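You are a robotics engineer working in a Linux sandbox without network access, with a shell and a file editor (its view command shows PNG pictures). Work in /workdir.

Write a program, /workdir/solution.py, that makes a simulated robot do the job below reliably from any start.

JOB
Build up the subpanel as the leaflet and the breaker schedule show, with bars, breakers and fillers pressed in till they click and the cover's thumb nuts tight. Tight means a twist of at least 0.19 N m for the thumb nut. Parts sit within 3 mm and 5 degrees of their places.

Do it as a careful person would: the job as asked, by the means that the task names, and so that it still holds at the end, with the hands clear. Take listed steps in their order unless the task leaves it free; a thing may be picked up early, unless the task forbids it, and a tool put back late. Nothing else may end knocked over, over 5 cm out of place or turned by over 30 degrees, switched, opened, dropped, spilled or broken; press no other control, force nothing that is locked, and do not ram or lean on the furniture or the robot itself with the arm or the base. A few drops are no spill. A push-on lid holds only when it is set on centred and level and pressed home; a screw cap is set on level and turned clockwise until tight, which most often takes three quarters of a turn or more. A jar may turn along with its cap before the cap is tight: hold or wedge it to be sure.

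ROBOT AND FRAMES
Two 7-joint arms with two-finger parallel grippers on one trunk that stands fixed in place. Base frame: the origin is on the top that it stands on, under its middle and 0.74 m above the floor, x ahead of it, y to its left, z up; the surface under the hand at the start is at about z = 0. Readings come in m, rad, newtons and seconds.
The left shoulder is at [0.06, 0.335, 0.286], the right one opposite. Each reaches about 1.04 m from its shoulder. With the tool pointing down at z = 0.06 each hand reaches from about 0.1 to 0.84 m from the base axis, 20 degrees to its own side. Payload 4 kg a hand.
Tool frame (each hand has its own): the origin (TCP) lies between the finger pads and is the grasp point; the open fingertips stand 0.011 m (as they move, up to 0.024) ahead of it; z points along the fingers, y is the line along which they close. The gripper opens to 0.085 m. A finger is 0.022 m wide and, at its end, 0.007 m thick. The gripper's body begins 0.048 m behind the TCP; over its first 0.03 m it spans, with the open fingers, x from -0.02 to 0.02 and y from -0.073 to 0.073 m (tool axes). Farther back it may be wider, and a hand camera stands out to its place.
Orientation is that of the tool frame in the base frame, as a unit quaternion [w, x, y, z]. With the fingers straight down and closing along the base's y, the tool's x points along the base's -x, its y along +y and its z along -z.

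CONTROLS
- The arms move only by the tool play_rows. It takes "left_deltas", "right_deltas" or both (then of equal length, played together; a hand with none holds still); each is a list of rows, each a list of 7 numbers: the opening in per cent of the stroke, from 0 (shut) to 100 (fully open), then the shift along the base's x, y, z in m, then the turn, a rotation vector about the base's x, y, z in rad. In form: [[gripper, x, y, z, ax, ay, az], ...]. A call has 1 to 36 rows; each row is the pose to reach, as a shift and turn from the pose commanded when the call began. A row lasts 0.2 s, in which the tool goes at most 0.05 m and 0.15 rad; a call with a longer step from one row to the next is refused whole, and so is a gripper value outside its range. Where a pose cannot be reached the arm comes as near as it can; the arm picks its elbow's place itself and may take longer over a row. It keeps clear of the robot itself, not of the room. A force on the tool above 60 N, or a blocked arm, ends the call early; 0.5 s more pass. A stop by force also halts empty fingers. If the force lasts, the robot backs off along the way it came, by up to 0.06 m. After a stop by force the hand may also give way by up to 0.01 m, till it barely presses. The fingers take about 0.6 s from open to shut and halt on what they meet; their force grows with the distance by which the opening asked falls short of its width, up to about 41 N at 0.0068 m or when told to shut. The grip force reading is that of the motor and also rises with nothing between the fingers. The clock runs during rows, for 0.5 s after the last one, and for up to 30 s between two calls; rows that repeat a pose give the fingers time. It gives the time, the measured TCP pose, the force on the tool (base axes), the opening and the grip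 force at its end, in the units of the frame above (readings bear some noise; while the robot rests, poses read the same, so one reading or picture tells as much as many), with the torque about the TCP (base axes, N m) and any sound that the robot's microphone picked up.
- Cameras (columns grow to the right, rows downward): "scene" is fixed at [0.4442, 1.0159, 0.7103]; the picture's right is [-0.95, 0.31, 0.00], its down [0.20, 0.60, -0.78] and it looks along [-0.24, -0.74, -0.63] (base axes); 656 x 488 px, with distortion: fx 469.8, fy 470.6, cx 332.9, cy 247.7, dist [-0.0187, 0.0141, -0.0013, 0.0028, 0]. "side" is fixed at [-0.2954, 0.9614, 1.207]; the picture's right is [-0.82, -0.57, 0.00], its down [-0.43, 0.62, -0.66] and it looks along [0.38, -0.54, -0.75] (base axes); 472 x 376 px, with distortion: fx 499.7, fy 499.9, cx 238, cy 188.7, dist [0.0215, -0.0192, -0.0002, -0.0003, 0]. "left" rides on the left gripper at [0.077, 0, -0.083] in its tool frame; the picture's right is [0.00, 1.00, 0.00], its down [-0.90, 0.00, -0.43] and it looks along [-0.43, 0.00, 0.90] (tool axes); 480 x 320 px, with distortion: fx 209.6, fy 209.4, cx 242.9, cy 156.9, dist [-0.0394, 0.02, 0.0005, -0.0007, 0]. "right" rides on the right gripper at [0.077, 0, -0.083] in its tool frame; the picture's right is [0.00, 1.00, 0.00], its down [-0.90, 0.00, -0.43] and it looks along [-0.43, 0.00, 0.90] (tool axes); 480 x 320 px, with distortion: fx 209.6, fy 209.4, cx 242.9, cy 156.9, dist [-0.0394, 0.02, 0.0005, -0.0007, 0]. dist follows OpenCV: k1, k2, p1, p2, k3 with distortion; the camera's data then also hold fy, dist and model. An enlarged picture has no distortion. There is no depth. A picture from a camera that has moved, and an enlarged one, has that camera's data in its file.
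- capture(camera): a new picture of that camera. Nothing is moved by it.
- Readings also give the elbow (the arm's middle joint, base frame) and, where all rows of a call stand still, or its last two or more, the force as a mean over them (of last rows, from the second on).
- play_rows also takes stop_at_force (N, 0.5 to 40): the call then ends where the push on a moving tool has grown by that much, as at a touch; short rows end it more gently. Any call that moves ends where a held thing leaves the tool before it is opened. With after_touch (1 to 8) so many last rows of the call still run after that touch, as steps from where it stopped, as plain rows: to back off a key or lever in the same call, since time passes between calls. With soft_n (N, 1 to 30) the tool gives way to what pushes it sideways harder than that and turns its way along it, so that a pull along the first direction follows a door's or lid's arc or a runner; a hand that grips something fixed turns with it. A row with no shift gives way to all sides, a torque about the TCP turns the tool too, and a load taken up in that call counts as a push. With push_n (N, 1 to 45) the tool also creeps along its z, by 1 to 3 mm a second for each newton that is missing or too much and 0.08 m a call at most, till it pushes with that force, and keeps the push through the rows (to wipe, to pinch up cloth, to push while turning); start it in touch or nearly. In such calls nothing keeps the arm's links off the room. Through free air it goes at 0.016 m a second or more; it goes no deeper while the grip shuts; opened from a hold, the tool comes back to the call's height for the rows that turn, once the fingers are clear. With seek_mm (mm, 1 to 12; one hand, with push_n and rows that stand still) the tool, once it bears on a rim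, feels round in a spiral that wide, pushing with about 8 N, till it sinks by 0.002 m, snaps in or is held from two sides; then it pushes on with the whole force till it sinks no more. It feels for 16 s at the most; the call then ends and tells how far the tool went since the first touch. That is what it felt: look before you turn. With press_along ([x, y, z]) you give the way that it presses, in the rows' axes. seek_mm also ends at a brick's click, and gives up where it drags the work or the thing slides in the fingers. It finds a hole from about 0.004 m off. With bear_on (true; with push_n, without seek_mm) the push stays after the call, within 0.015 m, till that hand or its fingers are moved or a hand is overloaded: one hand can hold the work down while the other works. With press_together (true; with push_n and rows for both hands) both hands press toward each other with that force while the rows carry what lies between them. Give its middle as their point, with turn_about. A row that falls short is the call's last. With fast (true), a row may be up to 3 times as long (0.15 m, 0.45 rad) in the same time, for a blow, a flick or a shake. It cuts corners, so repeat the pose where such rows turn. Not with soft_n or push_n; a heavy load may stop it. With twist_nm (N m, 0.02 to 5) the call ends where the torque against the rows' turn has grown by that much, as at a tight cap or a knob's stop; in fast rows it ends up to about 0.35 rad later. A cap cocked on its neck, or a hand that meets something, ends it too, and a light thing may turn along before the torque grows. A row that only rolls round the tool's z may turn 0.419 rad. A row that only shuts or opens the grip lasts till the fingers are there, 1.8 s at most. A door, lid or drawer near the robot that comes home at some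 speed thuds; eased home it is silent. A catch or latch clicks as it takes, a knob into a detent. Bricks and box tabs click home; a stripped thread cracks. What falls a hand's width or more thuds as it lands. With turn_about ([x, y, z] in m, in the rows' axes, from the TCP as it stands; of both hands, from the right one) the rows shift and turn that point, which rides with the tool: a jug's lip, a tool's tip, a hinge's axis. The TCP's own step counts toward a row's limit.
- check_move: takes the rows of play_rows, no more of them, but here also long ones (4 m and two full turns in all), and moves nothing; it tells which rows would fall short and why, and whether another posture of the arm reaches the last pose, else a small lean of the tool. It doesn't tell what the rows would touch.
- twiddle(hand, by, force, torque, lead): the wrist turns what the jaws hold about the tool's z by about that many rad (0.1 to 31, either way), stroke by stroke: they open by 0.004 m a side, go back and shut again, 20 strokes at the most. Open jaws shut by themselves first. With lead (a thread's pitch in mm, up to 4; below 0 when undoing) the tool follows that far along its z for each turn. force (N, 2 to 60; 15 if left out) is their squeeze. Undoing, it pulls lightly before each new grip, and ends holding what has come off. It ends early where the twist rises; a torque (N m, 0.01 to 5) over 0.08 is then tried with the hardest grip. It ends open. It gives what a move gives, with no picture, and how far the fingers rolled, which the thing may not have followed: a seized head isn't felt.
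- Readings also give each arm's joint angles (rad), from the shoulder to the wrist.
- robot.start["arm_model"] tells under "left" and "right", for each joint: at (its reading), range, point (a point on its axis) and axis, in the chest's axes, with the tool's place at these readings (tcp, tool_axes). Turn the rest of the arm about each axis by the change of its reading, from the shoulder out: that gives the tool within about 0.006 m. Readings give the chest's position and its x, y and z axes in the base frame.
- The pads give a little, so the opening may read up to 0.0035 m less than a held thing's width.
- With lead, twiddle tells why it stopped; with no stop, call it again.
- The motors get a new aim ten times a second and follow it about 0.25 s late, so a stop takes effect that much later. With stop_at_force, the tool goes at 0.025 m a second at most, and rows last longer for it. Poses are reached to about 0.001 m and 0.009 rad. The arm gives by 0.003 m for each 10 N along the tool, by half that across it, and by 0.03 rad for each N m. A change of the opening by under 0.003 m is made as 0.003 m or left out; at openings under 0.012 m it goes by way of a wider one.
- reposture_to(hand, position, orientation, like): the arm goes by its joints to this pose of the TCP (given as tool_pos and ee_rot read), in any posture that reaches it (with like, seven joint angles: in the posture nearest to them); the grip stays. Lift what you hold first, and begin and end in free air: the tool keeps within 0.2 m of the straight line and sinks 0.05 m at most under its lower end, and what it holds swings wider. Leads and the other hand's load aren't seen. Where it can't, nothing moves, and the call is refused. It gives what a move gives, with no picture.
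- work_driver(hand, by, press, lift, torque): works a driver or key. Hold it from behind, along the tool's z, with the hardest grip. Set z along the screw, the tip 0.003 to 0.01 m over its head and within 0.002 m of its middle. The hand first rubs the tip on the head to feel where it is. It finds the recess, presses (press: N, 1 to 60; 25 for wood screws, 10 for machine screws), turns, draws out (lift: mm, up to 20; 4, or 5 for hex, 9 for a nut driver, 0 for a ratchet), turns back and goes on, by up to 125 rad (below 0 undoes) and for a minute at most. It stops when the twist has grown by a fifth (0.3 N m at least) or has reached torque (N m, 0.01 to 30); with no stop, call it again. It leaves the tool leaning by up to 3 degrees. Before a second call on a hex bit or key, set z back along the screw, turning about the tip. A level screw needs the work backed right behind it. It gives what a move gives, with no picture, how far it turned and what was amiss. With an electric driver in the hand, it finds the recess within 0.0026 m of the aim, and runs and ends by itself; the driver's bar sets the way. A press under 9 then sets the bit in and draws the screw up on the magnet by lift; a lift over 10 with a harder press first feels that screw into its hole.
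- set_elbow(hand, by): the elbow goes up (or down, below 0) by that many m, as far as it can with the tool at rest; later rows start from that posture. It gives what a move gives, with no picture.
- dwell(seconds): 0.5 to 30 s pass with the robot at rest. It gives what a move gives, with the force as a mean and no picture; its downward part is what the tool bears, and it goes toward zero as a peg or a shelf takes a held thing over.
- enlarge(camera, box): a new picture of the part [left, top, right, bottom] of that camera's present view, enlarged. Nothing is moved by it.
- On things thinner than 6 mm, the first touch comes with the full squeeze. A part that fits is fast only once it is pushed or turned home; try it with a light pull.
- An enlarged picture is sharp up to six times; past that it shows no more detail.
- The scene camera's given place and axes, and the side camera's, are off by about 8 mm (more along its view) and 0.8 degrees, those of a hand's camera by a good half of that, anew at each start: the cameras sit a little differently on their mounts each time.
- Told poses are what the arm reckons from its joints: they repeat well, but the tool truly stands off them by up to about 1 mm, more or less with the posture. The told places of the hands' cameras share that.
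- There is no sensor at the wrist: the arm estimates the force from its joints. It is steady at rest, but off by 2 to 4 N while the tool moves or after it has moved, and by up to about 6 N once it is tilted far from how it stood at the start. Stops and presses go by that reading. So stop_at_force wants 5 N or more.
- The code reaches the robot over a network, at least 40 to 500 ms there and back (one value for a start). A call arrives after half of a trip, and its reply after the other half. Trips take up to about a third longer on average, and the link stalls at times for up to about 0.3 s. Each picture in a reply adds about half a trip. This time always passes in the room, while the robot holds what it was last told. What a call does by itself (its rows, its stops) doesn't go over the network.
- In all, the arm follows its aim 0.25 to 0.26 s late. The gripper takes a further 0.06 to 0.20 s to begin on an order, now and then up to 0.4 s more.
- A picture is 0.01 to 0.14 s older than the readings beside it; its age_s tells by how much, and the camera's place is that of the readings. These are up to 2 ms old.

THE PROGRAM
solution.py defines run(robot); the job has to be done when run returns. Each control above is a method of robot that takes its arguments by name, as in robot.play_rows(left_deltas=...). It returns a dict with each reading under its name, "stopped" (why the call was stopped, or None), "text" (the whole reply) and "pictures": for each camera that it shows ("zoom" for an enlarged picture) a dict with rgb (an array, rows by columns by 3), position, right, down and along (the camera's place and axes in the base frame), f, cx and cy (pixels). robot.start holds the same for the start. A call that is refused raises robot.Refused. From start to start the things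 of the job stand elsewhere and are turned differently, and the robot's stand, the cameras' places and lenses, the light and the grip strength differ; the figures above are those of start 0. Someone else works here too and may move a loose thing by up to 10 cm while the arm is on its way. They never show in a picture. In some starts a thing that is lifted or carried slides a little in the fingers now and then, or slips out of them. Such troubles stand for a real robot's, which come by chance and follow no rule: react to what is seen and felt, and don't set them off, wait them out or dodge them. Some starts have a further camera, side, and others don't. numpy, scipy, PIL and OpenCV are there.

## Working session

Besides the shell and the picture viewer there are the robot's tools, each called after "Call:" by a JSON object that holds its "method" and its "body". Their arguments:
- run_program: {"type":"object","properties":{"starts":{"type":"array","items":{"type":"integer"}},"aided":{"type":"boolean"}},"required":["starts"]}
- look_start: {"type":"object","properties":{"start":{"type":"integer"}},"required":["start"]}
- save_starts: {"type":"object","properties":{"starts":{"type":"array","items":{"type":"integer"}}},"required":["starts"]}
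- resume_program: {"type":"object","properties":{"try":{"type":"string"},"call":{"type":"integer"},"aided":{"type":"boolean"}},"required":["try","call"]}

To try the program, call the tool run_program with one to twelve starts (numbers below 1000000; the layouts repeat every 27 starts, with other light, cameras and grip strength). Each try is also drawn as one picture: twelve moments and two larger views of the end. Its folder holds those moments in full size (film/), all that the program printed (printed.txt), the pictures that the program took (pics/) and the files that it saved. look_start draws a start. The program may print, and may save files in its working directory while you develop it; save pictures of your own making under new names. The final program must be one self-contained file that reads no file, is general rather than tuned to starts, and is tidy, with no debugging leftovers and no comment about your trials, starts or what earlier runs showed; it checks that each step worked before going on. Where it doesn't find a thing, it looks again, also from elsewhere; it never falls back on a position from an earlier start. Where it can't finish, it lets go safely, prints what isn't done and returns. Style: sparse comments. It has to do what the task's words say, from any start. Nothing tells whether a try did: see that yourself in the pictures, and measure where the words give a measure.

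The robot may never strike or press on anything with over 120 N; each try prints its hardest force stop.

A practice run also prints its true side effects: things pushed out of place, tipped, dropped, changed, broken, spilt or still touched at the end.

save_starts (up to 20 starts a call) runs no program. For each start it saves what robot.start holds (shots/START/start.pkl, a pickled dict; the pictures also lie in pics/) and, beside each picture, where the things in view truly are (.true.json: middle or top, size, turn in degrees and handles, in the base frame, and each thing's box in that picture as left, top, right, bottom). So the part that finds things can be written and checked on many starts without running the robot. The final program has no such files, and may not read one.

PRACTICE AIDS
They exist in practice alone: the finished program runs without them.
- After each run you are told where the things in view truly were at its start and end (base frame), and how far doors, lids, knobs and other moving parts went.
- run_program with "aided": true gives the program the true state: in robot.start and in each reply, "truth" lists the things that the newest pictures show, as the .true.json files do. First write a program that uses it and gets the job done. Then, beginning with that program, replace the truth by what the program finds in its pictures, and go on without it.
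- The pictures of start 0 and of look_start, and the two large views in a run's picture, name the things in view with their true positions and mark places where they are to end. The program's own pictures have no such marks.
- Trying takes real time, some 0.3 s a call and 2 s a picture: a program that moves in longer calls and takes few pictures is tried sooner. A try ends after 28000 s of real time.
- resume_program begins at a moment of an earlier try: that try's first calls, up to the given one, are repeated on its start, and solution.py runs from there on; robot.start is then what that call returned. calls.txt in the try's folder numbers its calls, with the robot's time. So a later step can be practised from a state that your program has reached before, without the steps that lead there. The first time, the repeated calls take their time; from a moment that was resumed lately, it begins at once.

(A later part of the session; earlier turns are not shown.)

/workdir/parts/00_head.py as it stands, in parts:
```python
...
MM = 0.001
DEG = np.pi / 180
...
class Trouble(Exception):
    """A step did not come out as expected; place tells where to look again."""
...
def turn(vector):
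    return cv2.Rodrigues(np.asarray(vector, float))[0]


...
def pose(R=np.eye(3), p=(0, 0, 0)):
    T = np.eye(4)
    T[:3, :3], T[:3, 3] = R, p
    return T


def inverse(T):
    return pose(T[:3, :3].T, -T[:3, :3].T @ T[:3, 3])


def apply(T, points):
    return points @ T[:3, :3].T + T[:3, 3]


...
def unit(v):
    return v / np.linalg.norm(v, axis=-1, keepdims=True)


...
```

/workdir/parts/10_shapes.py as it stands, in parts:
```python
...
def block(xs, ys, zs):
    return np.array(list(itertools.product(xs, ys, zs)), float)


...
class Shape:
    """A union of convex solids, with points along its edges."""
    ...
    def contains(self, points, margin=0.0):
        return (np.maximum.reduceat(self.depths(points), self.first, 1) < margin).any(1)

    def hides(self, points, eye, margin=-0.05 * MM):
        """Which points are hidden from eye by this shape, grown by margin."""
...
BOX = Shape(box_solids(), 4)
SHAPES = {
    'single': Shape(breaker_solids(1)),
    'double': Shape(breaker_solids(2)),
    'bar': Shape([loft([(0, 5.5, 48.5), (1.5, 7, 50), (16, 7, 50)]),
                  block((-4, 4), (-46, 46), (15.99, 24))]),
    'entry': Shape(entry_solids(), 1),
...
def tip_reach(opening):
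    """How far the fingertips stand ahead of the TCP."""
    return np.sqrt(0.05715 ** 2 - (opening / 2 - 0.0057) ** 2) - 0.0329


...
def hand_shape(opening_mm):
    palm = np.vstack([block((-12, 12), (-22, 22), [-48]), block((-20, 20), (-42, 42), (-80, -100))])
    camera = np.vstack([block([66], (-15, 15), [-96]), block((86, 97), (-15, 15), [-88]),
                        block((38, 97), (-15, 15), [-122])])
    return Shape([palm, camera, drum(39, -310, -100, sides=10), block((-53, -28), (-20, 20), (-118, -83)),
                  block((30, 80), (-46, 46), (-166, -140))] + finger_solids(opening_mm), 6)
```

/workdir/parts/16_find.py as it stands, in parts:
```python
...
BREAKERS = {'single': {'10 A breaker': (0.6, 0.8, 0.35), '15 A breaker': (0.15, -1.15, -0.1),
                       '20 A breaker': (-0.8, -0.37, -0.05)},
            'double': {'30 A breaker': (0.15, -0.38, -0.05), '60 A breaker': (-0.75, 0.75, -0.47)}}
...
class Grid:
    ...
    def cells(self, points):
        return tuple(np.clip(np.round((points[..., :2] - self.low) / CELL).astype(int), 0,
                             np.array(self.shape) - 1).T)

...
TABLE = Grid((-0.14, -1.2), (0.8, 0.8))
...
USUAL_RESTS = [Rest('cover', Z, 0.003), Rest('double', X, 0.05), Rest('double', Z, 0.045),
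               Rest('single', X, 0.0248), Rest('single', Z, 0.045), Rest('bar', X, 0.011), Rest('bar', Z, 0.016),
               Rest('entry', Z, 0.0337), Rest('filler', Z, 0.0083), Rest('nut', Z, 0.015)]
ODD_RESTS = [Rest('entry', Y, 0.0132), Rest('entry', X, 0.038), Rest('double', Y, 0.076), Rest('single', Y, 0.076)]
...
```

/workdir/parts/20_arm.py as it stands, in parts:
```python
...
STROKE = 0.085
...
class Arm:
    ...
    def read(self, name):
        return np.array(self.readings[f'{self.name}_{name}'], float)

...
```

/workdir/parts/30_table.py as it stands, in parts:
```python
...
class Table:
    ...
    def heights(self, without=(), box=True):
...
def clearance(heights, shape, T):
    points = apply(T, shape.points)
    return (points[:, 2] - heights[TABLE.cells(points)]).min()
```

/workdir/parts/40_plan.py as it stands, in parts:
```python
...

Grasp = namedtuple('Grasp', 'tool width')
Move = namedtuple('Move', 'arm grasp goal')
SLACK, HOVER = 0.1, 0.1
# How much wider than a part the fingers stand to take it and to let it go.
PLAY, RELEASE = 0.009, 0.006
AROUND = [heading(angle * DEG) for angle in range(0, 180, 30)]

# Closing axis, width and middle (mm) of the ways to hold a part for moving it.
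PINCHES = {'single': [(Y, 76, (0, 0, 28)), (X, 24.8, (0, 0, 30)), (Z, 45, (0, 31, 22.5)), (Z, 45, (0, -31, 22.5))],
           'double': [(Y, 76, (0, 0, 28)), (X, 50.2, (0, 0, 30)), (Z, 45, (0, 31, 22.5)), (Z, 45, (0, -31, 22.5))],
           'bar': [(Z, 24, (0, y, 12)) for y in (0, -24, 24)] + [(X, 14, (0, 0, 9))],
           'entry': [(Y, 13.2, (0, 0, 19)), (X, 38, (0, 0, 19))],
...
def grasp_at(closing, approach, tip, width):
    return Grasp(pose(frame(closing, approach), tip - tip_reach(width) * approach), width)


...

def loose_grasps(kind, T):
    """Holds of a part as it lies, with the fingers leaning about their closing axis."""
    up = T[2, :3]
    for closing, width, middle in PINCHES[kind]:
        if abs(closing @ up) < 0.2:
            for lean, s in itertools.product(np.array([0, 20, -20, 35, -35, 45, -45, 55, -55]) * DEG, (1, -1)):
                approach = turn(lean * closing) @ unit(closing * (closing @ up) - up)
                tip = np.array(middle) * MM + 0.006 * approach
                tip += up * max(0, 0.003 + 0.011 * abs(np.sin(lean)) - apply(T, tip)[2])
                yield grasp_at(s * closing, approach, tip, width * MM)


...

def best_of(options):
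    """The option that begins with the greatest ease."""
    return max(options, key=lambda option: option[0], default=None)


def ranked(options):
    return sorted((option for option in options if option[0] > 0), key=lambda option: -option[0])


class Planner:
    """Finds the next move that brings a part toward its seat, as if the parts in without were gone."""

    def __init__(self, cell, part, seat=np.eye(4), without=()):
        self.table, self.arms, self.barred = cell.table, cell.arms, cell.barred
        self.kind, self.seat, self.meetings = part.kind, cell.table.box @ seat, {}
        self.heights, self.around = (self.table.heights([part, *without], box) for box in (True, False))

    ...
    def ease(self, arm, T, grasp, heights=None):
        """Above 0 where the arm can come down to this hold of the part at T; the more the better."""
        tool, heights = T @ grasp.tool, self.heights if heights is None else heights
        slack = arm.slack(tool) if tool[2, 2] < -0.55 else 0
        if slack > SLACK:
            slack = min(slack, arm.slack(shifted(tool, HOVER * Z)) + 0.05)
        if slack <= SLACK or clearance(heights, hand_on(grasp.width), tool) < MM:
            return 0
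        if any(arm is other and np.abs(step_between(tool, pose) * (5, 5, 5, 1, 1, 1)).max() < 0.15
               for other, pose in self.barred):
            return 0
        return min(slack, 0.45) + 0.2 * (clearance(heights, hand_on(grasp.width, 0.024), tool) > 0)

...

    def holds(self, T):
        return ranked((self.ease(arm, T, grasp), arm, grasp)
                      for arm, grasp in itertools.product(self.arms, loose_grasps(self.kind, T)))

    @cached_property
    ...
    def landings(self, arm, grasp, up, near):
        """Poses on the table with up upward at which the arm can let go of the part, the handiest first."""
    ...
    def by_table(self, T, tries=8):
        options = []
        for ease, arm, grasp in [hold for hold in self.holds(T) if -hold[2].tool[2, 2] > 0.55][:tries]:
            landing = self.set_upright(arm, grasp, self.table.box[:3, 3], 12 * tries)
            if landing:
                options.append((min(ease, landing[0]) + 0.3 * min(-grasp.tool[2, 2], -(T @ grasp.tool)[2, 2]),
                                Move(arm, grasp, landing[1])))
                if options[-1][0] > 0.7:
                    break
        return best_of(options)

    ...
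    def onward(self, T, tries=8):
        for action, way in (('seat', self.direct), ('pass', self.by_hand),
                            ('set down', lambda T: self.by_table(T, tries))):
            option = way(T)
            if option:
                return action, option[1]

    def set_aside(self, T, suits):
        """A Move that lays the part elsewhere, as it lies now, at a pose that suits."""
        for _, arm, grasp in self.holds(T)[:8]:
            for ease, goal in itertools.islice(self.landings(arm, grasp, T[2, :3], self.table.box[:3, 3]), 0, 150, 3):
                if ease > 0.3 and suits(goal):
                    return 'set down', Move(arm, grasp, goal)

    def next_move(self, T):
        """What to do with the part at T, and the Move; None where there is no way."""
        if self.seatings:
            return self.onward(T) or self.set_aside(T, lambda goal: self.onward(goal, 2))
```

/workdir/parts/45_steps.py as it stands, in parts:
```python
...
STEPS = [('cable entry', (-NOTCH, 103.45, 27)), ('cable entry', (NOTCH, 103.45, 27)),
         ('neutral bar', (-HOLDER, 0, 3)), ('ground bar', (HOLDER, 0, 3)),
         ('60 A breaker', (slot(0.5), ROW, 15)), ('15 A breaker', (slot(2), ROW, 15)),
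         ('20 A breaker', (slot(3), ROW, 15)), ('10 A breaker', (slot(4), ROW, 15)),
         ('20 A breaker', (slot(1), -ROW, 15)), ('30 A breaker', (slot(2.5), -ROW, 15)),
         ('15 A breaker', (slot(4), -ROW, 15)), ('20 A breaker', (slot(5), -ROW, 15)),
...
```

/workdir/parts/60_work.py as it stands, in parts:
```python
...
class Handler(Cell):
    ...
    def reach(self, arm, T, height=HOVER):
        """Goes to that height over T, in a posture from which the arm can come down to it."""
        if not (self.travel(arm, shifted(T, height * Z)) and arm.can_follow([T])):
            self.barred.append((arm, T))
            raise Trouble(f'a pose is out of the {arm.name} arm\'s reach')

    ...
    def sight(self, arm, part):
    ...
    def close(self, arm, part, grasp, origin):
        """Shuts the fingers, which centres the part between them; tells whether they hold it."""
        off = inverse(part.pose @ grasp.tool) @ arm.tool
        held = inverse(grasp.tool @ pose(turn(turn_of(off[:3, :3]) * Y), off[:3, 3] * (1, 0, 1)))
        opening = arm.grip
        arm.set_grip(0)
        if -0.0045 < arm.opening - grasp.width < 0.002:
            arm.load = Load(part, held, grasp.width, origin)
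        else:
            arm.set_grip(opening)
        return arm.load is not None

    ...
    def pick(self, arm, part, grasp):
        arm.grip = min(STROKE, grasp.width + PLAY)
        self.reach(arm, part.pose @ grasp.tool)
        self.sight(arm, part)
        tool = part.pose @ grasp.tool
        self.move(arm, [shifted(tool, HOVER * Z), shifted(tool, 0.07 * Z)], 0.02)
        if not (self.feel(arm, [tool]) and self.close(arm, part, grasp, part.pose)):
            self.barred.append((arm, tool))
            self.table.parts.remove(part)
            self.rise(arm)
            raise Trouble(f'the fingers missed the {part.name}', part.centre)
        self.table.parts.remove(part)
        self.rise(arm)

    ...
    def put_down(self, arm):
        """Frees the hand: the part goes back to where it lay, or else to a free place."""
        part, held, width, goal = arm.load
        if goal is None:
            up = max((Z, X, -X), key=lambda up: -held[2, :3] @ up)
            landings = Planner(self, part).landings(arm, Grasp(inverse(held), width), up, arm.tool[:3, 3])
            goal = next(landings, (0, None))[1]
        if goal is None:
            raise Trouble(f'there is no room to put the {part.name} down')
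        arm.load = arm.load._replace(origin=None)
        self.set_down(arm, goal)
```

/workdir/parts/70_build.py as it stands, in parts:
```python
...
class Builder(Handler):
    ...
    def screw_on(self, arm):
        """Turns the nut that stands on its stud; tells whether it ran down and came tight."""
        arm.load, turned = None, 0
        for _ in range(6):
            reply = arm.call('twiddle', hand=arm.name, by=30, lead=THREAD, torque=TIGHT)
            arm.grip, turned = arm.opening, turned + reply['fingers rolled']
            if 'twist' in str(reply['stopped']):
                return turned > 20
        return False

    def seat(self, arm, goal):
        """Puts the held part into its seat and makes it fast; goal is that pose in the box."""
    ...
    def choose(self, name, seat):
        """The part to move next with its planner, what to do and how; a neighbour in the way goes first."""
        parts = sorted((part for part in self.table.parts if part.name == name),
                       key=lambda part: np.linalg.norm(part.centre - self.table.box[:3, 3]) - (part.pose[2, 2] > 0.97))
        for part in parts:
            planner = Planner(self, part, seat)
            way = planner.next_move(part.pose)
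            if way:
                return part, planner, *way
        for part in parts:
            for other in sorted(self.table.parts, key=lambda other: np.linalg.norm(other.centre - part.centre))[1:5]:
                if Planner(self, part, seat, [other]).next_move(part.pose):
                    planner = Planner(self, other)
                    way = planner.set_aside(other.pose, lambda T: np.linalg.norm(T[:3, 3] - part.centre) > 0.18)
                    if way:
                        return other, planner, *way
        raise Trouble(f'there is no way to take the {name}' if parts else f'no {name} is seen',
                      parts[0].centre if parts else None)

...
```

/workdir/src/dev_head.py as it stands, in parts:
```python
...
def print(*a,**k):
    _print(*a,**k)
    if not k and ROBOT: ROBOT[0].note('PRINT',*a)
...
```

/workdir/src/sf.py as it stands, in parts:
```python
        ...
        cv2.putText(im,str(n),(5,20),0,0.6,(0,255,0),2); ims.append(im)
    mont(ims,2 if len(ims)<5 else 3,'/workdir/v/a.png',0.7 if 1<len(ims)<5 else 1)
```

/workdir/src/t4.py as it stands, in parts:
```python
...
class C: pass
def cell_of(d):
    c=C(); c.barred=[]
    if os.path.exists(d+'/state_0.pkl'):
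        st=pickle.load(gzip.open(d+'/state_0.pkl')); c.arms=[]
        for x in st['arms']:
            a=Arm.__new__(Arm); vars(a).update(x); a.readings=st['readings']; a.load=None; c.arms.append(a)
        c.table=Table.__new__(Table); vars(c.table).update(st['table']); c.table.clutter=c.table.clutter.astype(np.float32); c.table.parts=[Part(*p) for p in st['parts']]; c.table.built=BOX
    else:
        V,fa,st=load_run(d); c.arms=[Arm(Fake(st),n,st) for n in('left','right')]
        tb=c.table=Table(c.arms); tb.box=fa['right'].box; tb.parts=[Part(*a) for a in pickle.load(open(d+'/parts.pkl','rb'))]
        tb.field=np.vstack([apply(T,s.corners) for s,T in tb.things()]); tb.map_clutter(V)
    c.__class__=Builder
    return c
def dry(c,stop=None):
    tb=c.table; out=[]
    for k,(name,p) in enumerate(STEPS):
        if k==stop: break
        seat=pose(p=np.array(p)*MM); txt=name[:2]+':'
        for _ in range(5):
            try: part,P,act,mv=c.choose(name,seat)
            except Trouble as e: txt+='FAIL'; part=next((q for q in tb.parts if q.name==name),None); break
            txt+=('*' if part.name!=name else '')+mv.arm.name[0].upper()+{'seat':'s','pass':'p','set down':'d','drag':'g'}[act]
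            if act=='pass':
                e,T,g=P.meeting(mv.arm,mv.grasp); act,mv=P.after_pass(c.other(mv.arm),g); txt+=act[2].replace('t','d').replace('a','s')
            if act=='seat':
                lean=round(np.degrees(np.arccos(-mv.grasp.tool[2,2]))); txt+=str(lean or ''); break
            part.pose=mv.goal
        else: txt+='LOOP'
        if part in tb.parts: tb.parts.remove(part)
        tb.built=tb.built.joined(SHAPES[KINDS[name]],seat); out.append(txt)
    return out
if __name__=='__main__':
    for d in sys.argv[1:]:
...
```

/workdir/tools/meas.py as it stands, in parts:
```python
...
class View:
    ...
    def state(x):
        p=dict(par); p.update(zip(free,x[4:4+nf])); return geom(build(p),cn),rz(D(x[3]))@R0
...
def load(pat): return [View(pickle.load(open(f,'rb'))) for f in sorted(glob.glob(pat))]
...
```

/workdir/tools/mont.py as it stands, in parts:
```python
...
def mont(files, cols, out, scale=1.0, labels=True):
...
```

View /workdir/runs/019_start12/film.png

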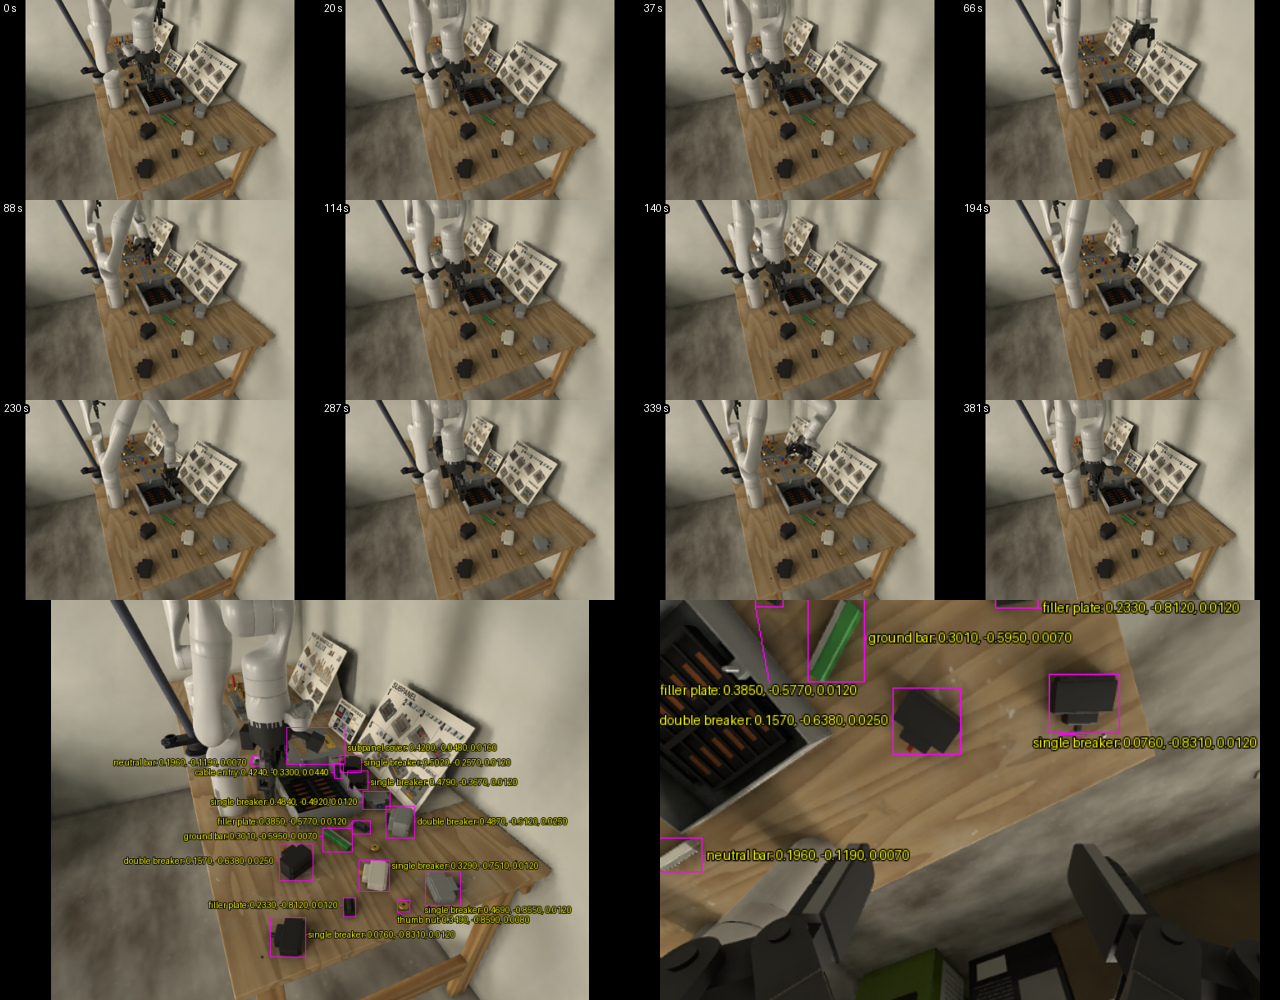

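```bash
cd /workdir && python3 - <<'E'
import pickle,numpy as np
np.set_printoptions(precision=0,suppress=True,linewidth=200)
for run,n in (('019_start12',82),('019_start6',126),('019_start6',410),('019_start6',469)):
    L=pickle.load(open(f'/workdir/runs/{run}/log.pkl','rb'))
    for i,(nm,k,r) in enumerate(L):
        if isinstance(r,dict) and r['n']==n:
            h='left' if 'left_deltas' in k else 'right'; p0=np.array(L[i-1][2][h+'_tool_pos'])
            rows=np.array(k[h+'_deltas']); print(run,n,len(rows),[list(((p0+x[1:4])*1000).astype(int)) for x in rows[::3]].__repr__().replace('np.int64',''))
            print({a:b for a,b in r.items() if not a.startswith(('left_','right_','chest')) and a not in('truth','text','pictures','stopped')})
            for j in range(i,i+6):
                tr=L[j][2].get('truth')
                if tr: print(j,[(t['name'],t['centre'],t['tilt']) for t in (tr['things'] if isinstance(tr,dict) else tr) if 'entry' in t['name'] or n>400 and t['centre'][1]<-0.7 and 'breaker' in t['name']])
E
```

```text
019_start12 82 26 [[(178), (-140), (140)], [(219), (-133), (139)], [(262), (-134), (139)], [(303), (-145), (139)], [(340), (-164), (138)], [(373), (-192), (138)], [(399), (-228), (138)], [(417), (-270), (137)], [(424), (-318), (137)]]
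{'time_s': 193.5, "right joints allow a turn about the tool's z of": [3.142, -5.411], 'stopped in row 22 (right hand)': 'the held thing left the tool; the commanded pose is now the measured one', 'dt': 2.444347381591797, 'n': 82}
81 [('cable entry', [0.228, -0.054, 0.017], 0), ('cable entry', [0.298, -0.011, 0.022], 160)]
82 [('cable entry', [0.228, -0.054, 0.017], 0), ('cable entry', [0.3, 0.03, 0.008], 92)]
83 [('cable entry', [0.228, -0.054, 0.017], 0), ('cable entry', [0.3, 0.03, 0.008], 92)]
84 [('cable entry', [0.228, -0.054, 0.017], 0), ('cable entry', [0.3, 0.03, 0.008], 92)]
85 [('cable entry', [0.228, -0.054, 0.017], 0), ('cable entry', [0.3, 0.03, 0.008], 92)]
86 [('cable entry', [0.228, -0.054, 0.017], 0), ('cable entry', [0.3, 0.03, 0.008], 92)]
019_start6 126 21 [[(114), (-122), (137)], [(122), (-122), (137)], [(131), (-122), (137)], [(140), (-122), (137)], [(148), (-122), (137)], [(157), (-121), (136)], [(165), (-120), (136)]]
{'time_s': 269.0, "left joints allow a turn about the tool's z of": [3.84, -3.84], 'stopped in row 10 (left hand)': 'the held thing left the tool; the commanded pose is now the measured one', 'dt': 1.416780710220337, 'n': 126}
125 [('cable entry', [0.134, -0.122, 0.017], 0), ('cable entry', [0.424, -0.43, 0.044], 0)]
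126 [('cable entry', [0.134, -0.122, 0.017], 0), ('cable entry', [0.424, -0.43, 0.044], 0)]
127 [('cable entry', [0.134, -0.122, 0.017], 0), ('cable entry', [0.424, -0.43, 0.044], 0)]
128 [('cable entry', [0.134, -0.122, 0.017], 0), ('cable entry', [0.424, -0.43, 0.044], 0)]
129 [('cable entry', [0.134, -0.122, 0.017], 0), ('cable entry', [0.424, -0.43, 0.044], 0)]
130 [('cable entry', [0.134, -0.122, 0.017], 0), ('cable entry', [0.424, -0.43, 0.044], 0)]
019_start6 410 5 [[(580), (-795), (40)], [(580), (-795), (100)]]
{'time_s': 779.6, "right joints allow a turn about the tool's z of": [4.363, -2.618], 'stopped in row 5 (right hand)': 'the held thing left the tool; the commanded pose is now the measured one', 'dt': 0.7613859176635742, 'n': 410}
409 [('cable entry', [0.424, -0.53, 0.044], 0), ('cable entry', [0.424, -0.43, 0.044], 0), ('single breaker', [0.51, -0.938, 0.012], 90), ('double breaker', [0.363, -0.969, 0.025], 90), ('single breaker', [0.606, -0.797, 0.012], 90)]
410 [('cable entry', [0.424, -0.53, 0.044], 0), ('cable entry', [0.424, -0.43, 0.044], 0), ('single breaker', [0.51, -0.938, 0.012], 90), ('double breaker', [0.363, -0.969, 0.025], 90), ('single breaker', [0.606, -0.797, 0.012], 90)]
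411 [('cable entry', [0.424, -0.53, 0.044], 0), ('cable entry', [0.424, -0.43, 0.044], 0), ('single breaker', [0.51, -0.938, 0.012], 90), ('double breaker', [0.363, -0.969, 0.025], 90), ('single breaker', [0.606, -0.797, 0.012], 90)]
412 [('cable entry', [0.424, -0.53, 0.044], 0), ('cable entry', [0.424, -0.43, 0.044], 0), ('single breaker', [0.51, -0.938, 0.012], 90), ('double breaker', [0.363, -0.969, 0.025], 90), ('single breaker', [0.606, -0.797, 0.012], 90)]
413 [('cable entry', [0.424, -0.53, 0.044], 0), ('cable entry', [0.424, -0.43, 0.044], 0), ('single breaker', [0.51, -0.938, 0.012], 90), ('double breaker', [0.363, -0.969, 0.025], 90), ('single breaker', [0.606, -0.797, 0.012], 90)]
414 [('cable entry', [0.424, -0.53, 0.044], 0), ('cable entry', [0.424, -0.43, 0.044], 0), ('single breaker', [0.51, -0.938, 0.012], 90), ('double breaker', [0.363, -0.969, 0.025], 90), ('single breaker', [0.606, -0.797, 0.012], 90)]
019_start6 469 5 [[(351), (-965), (53)], [(351), (-965), (113)]]
{'time_s': 875.6, "right joints allow a turn about the tool's z of": [4.538, -2.443], 'stopped in row 5 (right hand)': 'the held thing left the tool; the commanded pose is now the measured one', 'dt': 0.7729029655456543, 'n': 469}
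468 [('cable entry', [0.424, -0.53, 0.044], 0), ('cable entry', [0.424, -0.43, 0.044], 0), ('single breaker', [0.51, -0.938, 0.012], 90), ('double breaker', [0.38, -0.97, 0.025], 90)]
469 [('cable entry', [0.424, -0.53, 0.044], 0), ('cable entry', [0.424, -0.43, 0.044], 0), ('single breaker', [0.51, -0.938, 0.012], 90), ('double breaker', [0.38, -0.97, 0.025], 90)]
470 [('cable entry', [0.424, -0.53, 0.044], 0), ('cable entry', [0.424, -0.43, 0.044], 0), ('single breaker', [0.51, -0.938, 0.012], 90), ('double breaker', [0.38, -0.97, 0.025], 90)]
471 [('cable entry', [0.424, -0.53, 0.044], 0), ('cable entry', [0.424, -0.43, 0.044], 0), ('single breaker', [0.51, -0.938, 0.012], 90), ('double breaker', [0.38, -0.97, 0.025], 90)]
472 [('cable entry', [0.424, -0.53, 0.044], 0), ('cable entry', [0.424, -0.43, 0.044], 0), ('single breaker', [0.51, -0.938, 0.012], 90), ('double breaker', [0.38, -0.97, 0.025], 90)]
473 [('cable entry', [0.424, -0.53, 0.044], 0), ('cable entry', [0.424, -0.43, 0.044], 0), ('single breaker', [0.51, -0.938, 0.012], 90), ('double breaker', [0.38, -0.97, 0.025], 90)]
```

```bash
cd /workdir && sed -n '/^138 /,/^150 /p' runs/019_start2/trace.txt | grep -E "choose|sight" | cut -c1-200; cat > src/hm.py <<'E'
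# hm.py state.pkl ... -> v/a.png height maps
import sys; args=sys.argv[1:]; sys.argv=sys.argv[:1]
exec(open('/workdir/src/t4.py').read().split("if __name__")[0])
ims=[]
for d in args:
    d,_,k=d.partition(':'); c=cell_of(d,k or 0); tb=c.table
    im=cv2.applyColorMap((np.sqrt(tb.heights().clip(0,0.3)/0.3)*255).astype(np.uint8),cv2.COLORMAP_JET)
    for p in tb.parts:
        r,cc=TABLE.cells(p.centre); cv2.putText(im,p.name[:2],(int(cc)-8,int(r)+4),0,0.4,(255,255,255),1)
    cv2.putText(im,d[-12:],(5,15),0,0.5,(255,255,255),1); ims.append(im)
mont(ims,1,'/workdir/v/a.png',1)
E
python3 - <<'E'
s=open('/workdir/src/t4.py').read()
s=s.replace("def cell_of(d):","def cell_of(d,k=0):").replace("if os.path.exists(d+'/state_0.pkl'):","if os.path.exists(d+f'/state_{k}.pkl'):").replace("gzip.open(d+'/state_0.pkl')","gzip.open(d+f'/state_{k}.pkl')")
s=s.replace("c.table.built=BOX","c.table.built=Shape.__new__(Shape); vars(c.table.built).update(st['built']); c.needed=st['rest']['needed']")
open('/workdir/src/t4.py','w').write(s)
E
python3 src/hm.py runs/019_start11:1 runs/019_start6:11 runs/012_start10
```

```text
    choose ('neutral bar', array([0.11, 0.09, 0.01]), 'pass', 'right')
146 0s enla r close_up<sight<pick 
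    sight neutral bar [ 1.3  2.3  0.1  0.  -0.  -0.2] score 1.82 true-est [-0.3 -0.4 -0.1] z0.007 tilt 90 yaw 139.0
```

View /workdir/v/a.png

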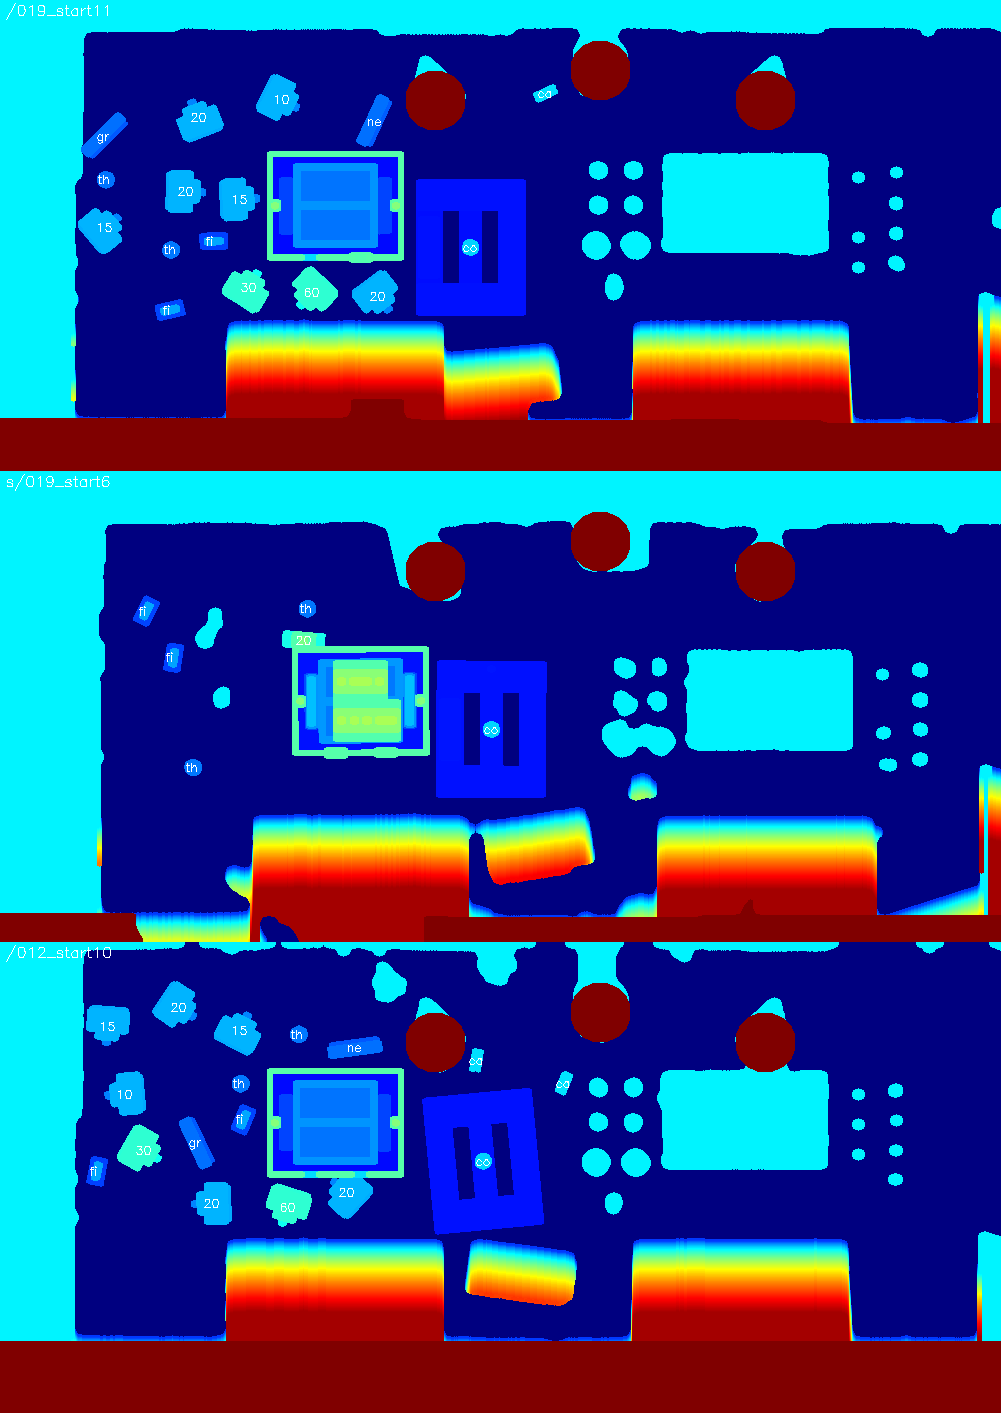

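```bash
cd /workdir && cat > /tmp/d1.py <<'E'
import sys; sys.argv=sys.argv[:1]
exec(open('/workdir/src/t4.py').read().split("if __name__")[0])
def why(c,k,near=None):
    name=STEPS[k][0]; seat=pose(p=np.array(STEPS[k][1])*MM)
    for part in [p for p in c.table.parts if p.name==name]:
        P=Planner(c,part,seat); H=P.holds(part.pose)
        print(name,part.centre,part.pose[2,:3],'seatings',len(P.seatings),'holds',len(H),'spots',len(P.spots))
        for e,arm,g in H[:8]:
            L=list(P.landings(arm,g,part.pose[2,:3],c.table.box[:3,3]))
            print('  ',round(e,2),arm.name,g.width,(part.pose@g.tool)[:3,2],len(L),[round(l[0],2) for l in L[:5]], sum(bool(P.onward(l[1],2)) for l in L[:60:6]))
        for e,m in P.seatings: print('   seat',round(e,2),m.arm.name,(m.goal@m.grasp.tool)[:3,[0,2]].T.ravel())
why(cell_of('/workdir/runs/019_start11',1),1)
c=cell_of('/workdir/runs/012_start4'); dry(c,11); why(c,11)
E
python3 /tmp/d1.py; sed -n '/STEP 11/,$p' runs/019_start6/trace.txt | head -3;  grep -n "20 A" runs/019_start6/trace.txt | grep -E "choose|sight" | cut -c1-170
```

```text
cable entry [ 0.05 -0.11  0.02] [0. 0. 1.] seatings 0 holds 10 spots 310
   0.65 left 0.0132 [-0. -0. -1.] 144 [np.float64(0.65), np.float64(0.65), np.float64(0.65), np.float64(0.65), np.float64(0.65)] 0
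   0.65 left 0.0132 [-0.14  0.31 -0.94] 154 [np.float64(0.65), np.float64(0.65), np.float64(0.65), np.float64(0.65), np.float64(0.65)] 0
   0.45 left 0.038 [-0.52 -0.24 -0.82] 108 [np.float64(0.65), np.float64(0.65), np.float64(0.65), np.float64(0.57), np.float64(0.53)] 0
   0.45 left 0.038 [-0.64 -0.3  -0.71] 66 [np.float64(0.65), np.float64(0.65), np.float64(0.65), np.float64(0.45), np.float64(0.36)] 0
   0.45 right 0.038 [-0.52 -0.24 -0.82] 128 [np.float64(0.65), np.float64(0.65), np.float64(0.65), np.float64(0.64), np.float64(0.63)] 0
   0.45 right 0.038 [-0.64 -0.3  -0.71] 74 [np.float64(0.58), np.float64(0.51), np.float64(0.41), np.float64(0.38), np.float64(0.65)] 0
   0.39 left 0.038 [ 0.52  0.24 -0.82] 108 [np.float64(0.65), np.float64(0.65), np.float64(0.65), np.float64(0.57), np.float64(0.53)] 0
   0.39 left 0.038 [ 0.52  0.24 -0.82] 111 [np.float64(0.65), np.float64(0.65), np.float64(0.61), np.float64(0.53), np.float64(0.48)] 0
20 A breaker [ 0.48 -0.55  0.01] [ 1. -0. -0.] seatings 6 holds 0 spots 527
   seat 0.5 right [ 0.  1.  0.  0.  0. -1.]
   seat 0.5 right [-0. -1. -0.  0.  0. -1.]
   seat 0.44 right [-0.   -0.98  0.21  0.   -0.21 -0.98]
   seat 0.44 right [-0.   -0.98 -0.21  0.    0.21 -0.98]
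   seat 0.44 right [ 0.    0.98 -0.21  0.   -0.21 -0.98]
   seat 0.44 right [-0.   -0.98  0.21  0.   -0.21 -0.98]
    STEP 11 20 A breaker
    choose there is no way to take the 20 A breaker
    PRINT Trouble with the 20 A breaker: there is no way to take the 20 A breaker
412:    choose ('20 A breaker', array([ 0.31, -0.77,  0.01]), 'set down', 'right')
416:    sight 20 A breaker [-0.4 -1.  -0.4  0.1 -0.   0.1] score 1.55 true-est [ 0.5 -0.5  0.2] z0.012 tilt 90 yaw -124.0
430:    choose ('20 A breaker', array([ 0.39, -0.7 ,  0.04]), 'seat', 'right')
434:    sight 20 A breaker [ 1.  -0.5 -0.3 -0.1  0.   0.5] score 1.55 true-est [-0.   0.5  1. ] z0.036 tilt 0 yaw -120.0
500:    choose ('20 A breaker', array([ 0.59, -0.8 ,  0.01]), 'set down', 'right')
504:    sight 20 A breaker [ 0.5 -1.3 -0.2  0.  -0.   0.3] score 1.83 true-est [ 1.4  0.1 -0.1] z0.012 tilt 90 yaw 178.0
515:    choose ('20 A breaker', array([ 0.6 , -0.8 ,  0.01]), 'set down', 'right')
519:    sight 20 A breaker [ 0.1 -0.8 -0.4  0.  -0.  -0.1] score 1.88 true-est [ 0.6 -0.3 -0.1] z0.012 tilt 90 yaw -180.0
533:    choose ('20 A breaker', array([ 0.32, -0.7 ,  0.01]), 'set down', 'right')
537:    sight 20 A breaker [ 0.4  0.2 -0.6 -0.1  0.  -0.2] score 1.67 true-est [ 0.7 -0.3  0.1] z0.012 tilt 90 yaw 59.0
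551:    choose ('20 A breaker', array([ 0.39, -0.7 ,  0.04]), 'seat', 'right')
555:    sight 20 A breaker [ 0.1 -0.1 -0.2 -0.1  0.   0.7] score 1.57 true-est [-0.1  0.1  0.9] z0.036 tilt 0 yaw -120.0
786:    choose there is no way to take the 20 A breaker
793:    choose there is no way to take the 20 A breaker
800:    choose there is no way to take the 20 A breaker
807:    choose there is no way to take the 20 A breaker
814:    choose there is no way to take the 20 A breaker
821:    choose there is no way to take the 20 A breaker
```

```bash
cd /workdir && python3 - <<'E'
def sub(path,a,b,count=1):
    s=open(path).read(); assert a in s,(path,a); open(path,'w').write(s.replace(a,b,count))
P='parts/40_plan.py'
sub(P,'''Grasp = namedtuple('Grasp', 'tool width')
Move = namedtuple('Move', 'arm grasp goal')
SLACK, HOVER = 0.1, 0.1
# How much wider than a part the fingers stand to take it and to let it go.
PLAY, RELEASE = 0.009, 0.006
''','''SLACK, HOVER = 0.1, 0.1
# How much wider than a part the fingers stand to take it and to let it go.
PLAY, RELEASE = 0.009, 0.006
# The tool's pose in the part's frame; a hand that comes askew turns the part by skew as it shuts.
Grasp = namedtuple('Grasp', 'tool width play skew', defaults=(PLAY, np.eye(4)))
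Move = namedtuple('Move', 'arm grasp goal')
PAD = block(np.arange(-10, 11, 2.5), [0], np.arange(-29, 0, 2.5)) * MM
''')
sub(P,'''PINCHES = {'single': [(Y, 76, (0, 0, 28)), (X, 24.8, (0, 0, 30)), (Z, 45, (0, 31, 22.5)), (Z, 45, (0, -31, 22.5))],
           'double': [(Y, 76, (0, 0, 28)), (X, 50.2, (0, 0, 30)), (Z, 45, (0, 31, 22.5)), (Z, 45, (0, -31, 22.5))],
''','''ON_BREAKER = [(Y, 76, (0, 0, 28)), (Y, 40, (0, 0, 59)), (Z, 45, (0, 34, 22.5)), (Z, 45, (0, -34, 22.5)),
              (Z, 60, (0, 18, 30)), (Z, 60, (0, -18, 30))]
PINCHES = {'single': ON_BREAKER + [(X, 24.8, (0, 0, 30))],
           'double': ON_BREAKER + [(X, 50.2, (0, 0, 30))],
''')
s=open(P).read()
i,j=s.index('def loose_grasps'),s.index('def best_of')
s=s[:i]+'''def loose_grasps(kind, T, bold):
    """Holds of a part as it lies, with the fingers leaning; bold ones also come off centre or askew."""
    up = T[2, :3]
    shifts = list(itertools.product((0, 0.007, -0.007), (0, 0.007))) if bold else [(0, 0)]
    twists = np.array([(0, 0), (22, 0), (-22, 0), (0, 16), (0, -16)][:1 + 4 * bold]) * DEG
    leans = np.array([0, 20, -20, 35, -35, 45, -45, 55, -55][:5 if bold else 9]) * DEG
    for closing, width, middle in PINCHES[kind]:
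        if abs(closing @ up) < (0.7 if bold else 0.35):
            down = unit(closing * (closing @ up) - up)
            across = np.cross(closing, down)
            for (aside, lift), twist, lean, s in itertools.product(shifts, twists, leans, (1, -1)):
                approach = turn(lean * closing) @ down
                tip = np.array(middle) * MM + aside * across + 0.006 * approach
                play = 0.02 if twist.any() else PLAY
                skew = turn(twist @ (down, across))
                tilt = abs(skew @ closing @ up) * (width * MM + play + 0.014) / 2
                tip += up * (lift + max(0, 0.003 + tilt + 0.011 * abs(np.sin(lean)) - apply(T, tip)[2]))
                yield grasp_at(s * closing, approach, tip, width * MM)._replace(play=play,
                                                                                skew=pose(skew, tip - skew @ tip))


def hand_on(width, play):
    return hand_shape(round(min(STROKE, width + play) / MM))


def is_sound(shape, grasp, up):
    """Whether the open hand comes down over the part untouched, and both pads then bear on it."""
    pads = [PAD + (0, s * (grasp.width / 2 - MM), tip_reach(grasp.width)) for s in (-1, 1)]
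    if min(shape.contains(apply(grasp.tool, pad)).sum() for pad in pads) < 7:
        return False
    hand, tool = hand_on(grasp.width, grasp.play), grasp.skew @ grasp.tool
    return not (shape.hides(apply(tool, hand.points[hand.points[:, 2] > -0.06]), 10 * up, MM).any()
                or hand.hides(apply(inverse(tool), shape.points), -10 * up @ tool[:3, :3], MM).any())


'''+s[j:]
s=s.replace('''    def __init__(self, cell, part, seat=np.eye(4), without=()):
        self.table, self.arms, self.barred = cell.table, cell.arms, cell.barred
''','''    def __init__(self, cell, part, seat=np.eye(4), without=()):
        self.table, self.arms, self.barred = cell.table, cell.arms, cell.barred
''')
s=s.replace('''        if slack <= SLACK or clearance(heights, hand_on(grasp.width), tool) < MM:''','''        if slack <= SLACK or clearance(heights, hand_on(grasp.width, grasp.play), tool) < MM:''')
s=s.replace('''    def holds(self, T):
        return ranked((self.ease(arm, T, grasp), arm, grasp)
                      for arm, grasp in itertools.product(self.arms, loose_grasps(self.kind, T)))
''','''    def holds(self, T, bold=False):
        """The sound holds of the part at T, the handiest and nearest to its middle first."""
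        shape, options = SHAPES[self.kind], []
        for arm, grasp in itertools.product(self.arms, loose_grasps(self.kind, T, bold)):
            ease = self.ease(arm, T @ grasp.skew, grasp)
            lever = np.linalg.norm(apply(inverse(grasp.tool), shape.centre)[0])
            options.append((ease * (1 - 6 * lever) * (0.6 if grasp.play > PLAY else 1), arm, grasp))
        return (option for option in ranked(options) if is_sound(shape, option[2], T[2, :3]))
''')
s=s.replace('''        for ease, arm, grasp in [hold for hold in self.holds(T) if -hold[2].tool[2, 2] > 0.55][:tries]:''','''        for ease, arm, grasp in itertools.islice((hold for hold in self.holds(T) if hold[2].tool[2, 2] < -0.55), tries):''')
i=s.index('    def set_aside')
s=s[:i]+'''    def set_aside(self, T, suits):
        """A Move that lays the part elsewhere, on the side it nearly lies on, at a pose that suits."""
        for bold in (False, True):
            for _, arm, grasp in itertools.islice(self.holds(T, bold), 8):
                up = side_up(self.kind, T[2, :3] - grasp.tool[:3, 2])
                for ease, goal in itertools.islice(self.landings(arm, grasp, up, self.table.box[:3, 3]), 0, 150, 3):
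                    if ease > 0.3 and suits(goal):
                        return 'set down', Move(arm, grasp, goal)

    def next_move(self, T):
        """What to do with the part at T, and the Move; None where there is no way."""
        if self.seatings:
            return self.onward(T) or self.set_aside(T, lambda goal: self.onward(goal, 2))
'''
s=s.replace('''def best_of(options):''','''def side_up(kind, toward):
    """Of the directions that can point up as the part rests, the one nearest to toward."""
    ups = [s * rest.up for rest in USUAL_RESTS + ODD_RESTS if rest.kind == kind for s in (1, -1)]
    return max(ups, key=lambda up: up @ toward)


def best_of(options):''')
open(P,'w').write(s)

W='parts/60_work.py'
sub(W,"off = inverse(part.pose @ grasp.tool) @ arm.tool","off = inverse(part.pose @ grasp.skew @ grasp.tool) @ arm.tool")
sub(W,'''        arm.grip = min(STROKE, grasp.width + PLAY)
        self.reach(arm, part.pose @ grasp.tool)
        self.sight(arm, part)
        tool = part.pose @ grasp.tool
''','''        arm.grip = min(STROKE, grasp.width + grasp.play)
        self.reach(arm, part.pose @ grasp.skew @ grasp.tool)
        self.sight(arm, part)
        tool = part.pose @ grasp.skew @ grasp.tool
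''')
sub(W,'''            up = max((Z, X, -X), key=lambda up: -held[2, :3] @ up)
            landings = Planner(self, part).landings(arm, Grasp(inverse(held), width), up, arm.tool[:3, 3])
''','''            landings = Planner(self, part).landings(arm, Grasp(inverse(held), width), side_up(part.kind, -held[2, :3]),
                                                    arm.tool[:3, 3])
''')
B='parts/70_build.py'
s=open(B).read()
i,j=s.index("        for part in parts:\n            for other in sorted"),s.index("        raise Trouble(f'there is no way to take")
s=s[:i]+'''        for part, count in itertools.product(parts, range(1, 6)):
            jam = part.centre if Planner(self, part, seat).seatings else apply(self.table.box, seat[:3, 3])
            others = sorted((other for other in self.table.parts if other is not part and other.kind != 'cover'),
                            key=lambda other: np.linalg.norm(other.centre - jam))[:count]
            if len(others) == count and Planner(self, part, seat, others).next_move(part.pose):
                for other in others[::-1]:
                    planner = Planner(self, other)
                    way = planner.set_aside(other.pose, lambda T: np.linalg.norm(T[:3, 3] - jam) > 0.18)
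                    if way:
                        return other, planner, *way
'''+s[j:]
s=s.replace('''        for _ in range(6):
            part, planner''','''        for _ in range(9):
            part, planner''')
open(B,'w').write(s)
sub('src/t4.py',"for _ in range(5):","for _ in range(9):")
sub('src/t4.py',"+mv.arm.name[0].upper()+","+mv.arm.name[0].upper()+('~' if mv.grasp.play>PLAY else '')+('' if part.kind not in BREAKERS or act=='seat' or mv.grasp.width==0.076 else str(round(mv.grasp.width*1000)))+")
E
time python3 src/t4.py runs/011_start{0,3} runs/012_start{1,4,5} runs/019_start{2,6} & python3 src/t4.py runs/012_start{7,8,9,10,13} runs/019_start{11,12}; wait
```

```text
0 [32. 12.] 13s ca:Ls12 ca:Ls ne:Rps gr:Lps 60:LdLs 15:LdLs 20:R60dRdRs 10:LdLs 20:RdLs 30:LdLs 15:LdLs 20:RdRs co:Ls fi:Ls fi:Ls12 th:Ls th:Ls
3 [ 27. -43.] 11s ca:Rs ca:Rs ne:LpdLs gr:RpdRs 60:RdRs 15:RdRdRs 20:RdRs 10:RdRs 20:RdRdRs24 30:RdRdRs12 15:RdRs12 20:RdRs12 co:Rs12 fi:Rs fi:RdLs12 th:RdLs th:Rs
1 [32. -8.] 12s ca:Rs ca:Rs ne:Lps gr:Lps 60:LdLdRs 15:RdRs 20:RdRdRs 10:RdRs 20:R40dRs 30:Rs 15:RdRs 20:RdRs co:Ls fi:Rs fi:Rs th:Rs th:Rs
4 [ 32. -53.] 13s ca:LdRs12 ca:LdRs12 ne:RpdRs gr:RpdRs 60:RdRdRs 15:RdRs 20:R40dRdRs 10:R60dRdRs 20:RdRdRs 30:Rs 15:RdRdRs 20:RdRs co:Rs fi:Rs fi:Rs th:Rs th:Rs
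5 [ 32. -38.] 15s ca:LdLdRs12 ca:Rs ne:Lps gr:RpdRs 60:RdRs 15:RdRs 20:R45dRdRs 10:RdRs 20:RdRs12 30:RdRdRs12 15:RdRdRs12 20:RdRdRs co:Rs fi:RdRs fi:Rs12 th:RdLs th:Rs
2 [ 32. -38.] 16s ca:LdRs12 ca:Rs ne:Lps gr:LdLps 60:RdRdRs 15:RdRdRs 20:RdRdRs 10:RdRdRs 20:RdRs12 30:RdRdRs12 15:RdRs12 20:RdRs co:Rs fi:Rs fi:Rs12 th:Rs th:Rs
6 [ 32. -48.] 12s ca:LdRs12 ca:LdRs12 ne:Lps gr:RpdRs 60:RdRdRs 15:R45dRdRs 20:RdRs 10:RdRs 20:RdRs 30:R60dR40dRs 15:R40dRs 20:RdRdRs co:Rs fi:Rs fi:Rs12 th:Rs th:Rs
7 [32. 12.] 18s ca:Rs ca:Ls ne:Rps gr:Rps 60:R40dRs 15:LdLdLs 20:RdRdRs 10:LdLdLs 20:RdRdRs 30:RdRs 15:LdLs 20:LdLdLs co:Ls fi:Ls fi:Rs th:LdLs th:Ls
8 [ 32. -28.] 18s ca:LdLs ca:Rs ne:Lps gr:RpdRs 60:R40dRs 15:RdRdRs 20:RdRs 10:RdRs 20:RdRs12 30:R60dRdLs 15:RdRs12 20:RdRs12 co:Ls fi:Rs fi:Rs th:LdLs th:Rs
9 [ 32. -28.] 19s ca:Ls ca:RdRs ne:Lps gr:RpdRs 60:RdRdRs 15:LdLdLs 20:RdRs 10:RdLdLs12 20:R45dRdRs12 30:RdRdRs12 15:RdRs12 20:RdRdRs12 co:Ls fi:Rs fi:Rs th:Rs th:Rs
10 [ 22. -53.] 14s ca:LdRs ca:Rs ne:FAIL gr:RpdRs 60:RdRdRs 15:RdRdRs 20:R45dRdRs 10:R60dRdRs 20:RdRdRs12 30:RdRs12 15:R60dRdRs 20:RdRs co:Rs fi:Rs fi:Rs12 th:Rs18 th:Rs
13 [32. 12.] 12s ca:Ls ca:Ls ne:Rps gr:Rps 60:RdRs 15:RdRs 20:R60dLdLs 10:LdLs 20:RdLs 30:RdRs 15:RdLs 20:LdLs co:Ls fi:Ls fi:Ls th:Ls th:Rs
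11 [ 27. -53.] 12s ca:Rs ca:*RdLdRs12 ne:RdRpdRs gr:RpdRs 60:RdRs 15:RdRdRs 20:RdRdRs 10:RdRdRs 20:R40dRs12 30:RdRs 15:RdRs 20:RdRs co:Rs fi:Rs fi:Rs12 th:Rs th:Rs
12 [ 32. -38.] 10s ca:Rs12 ca:Rs ne:Lps gr:RpdRs 60:RdRdRs 15:R60dRdRs 20:R40dRs 10:RdRs 20:LdLdLs12 30:RdRs12 15:RdRdRs12 20:RdRs co:Rs fi:RdRs fi:Rs12 th:Rs th:Rs
real	1m40.862s
user	1m39.563s
sys	0m1.146s
```

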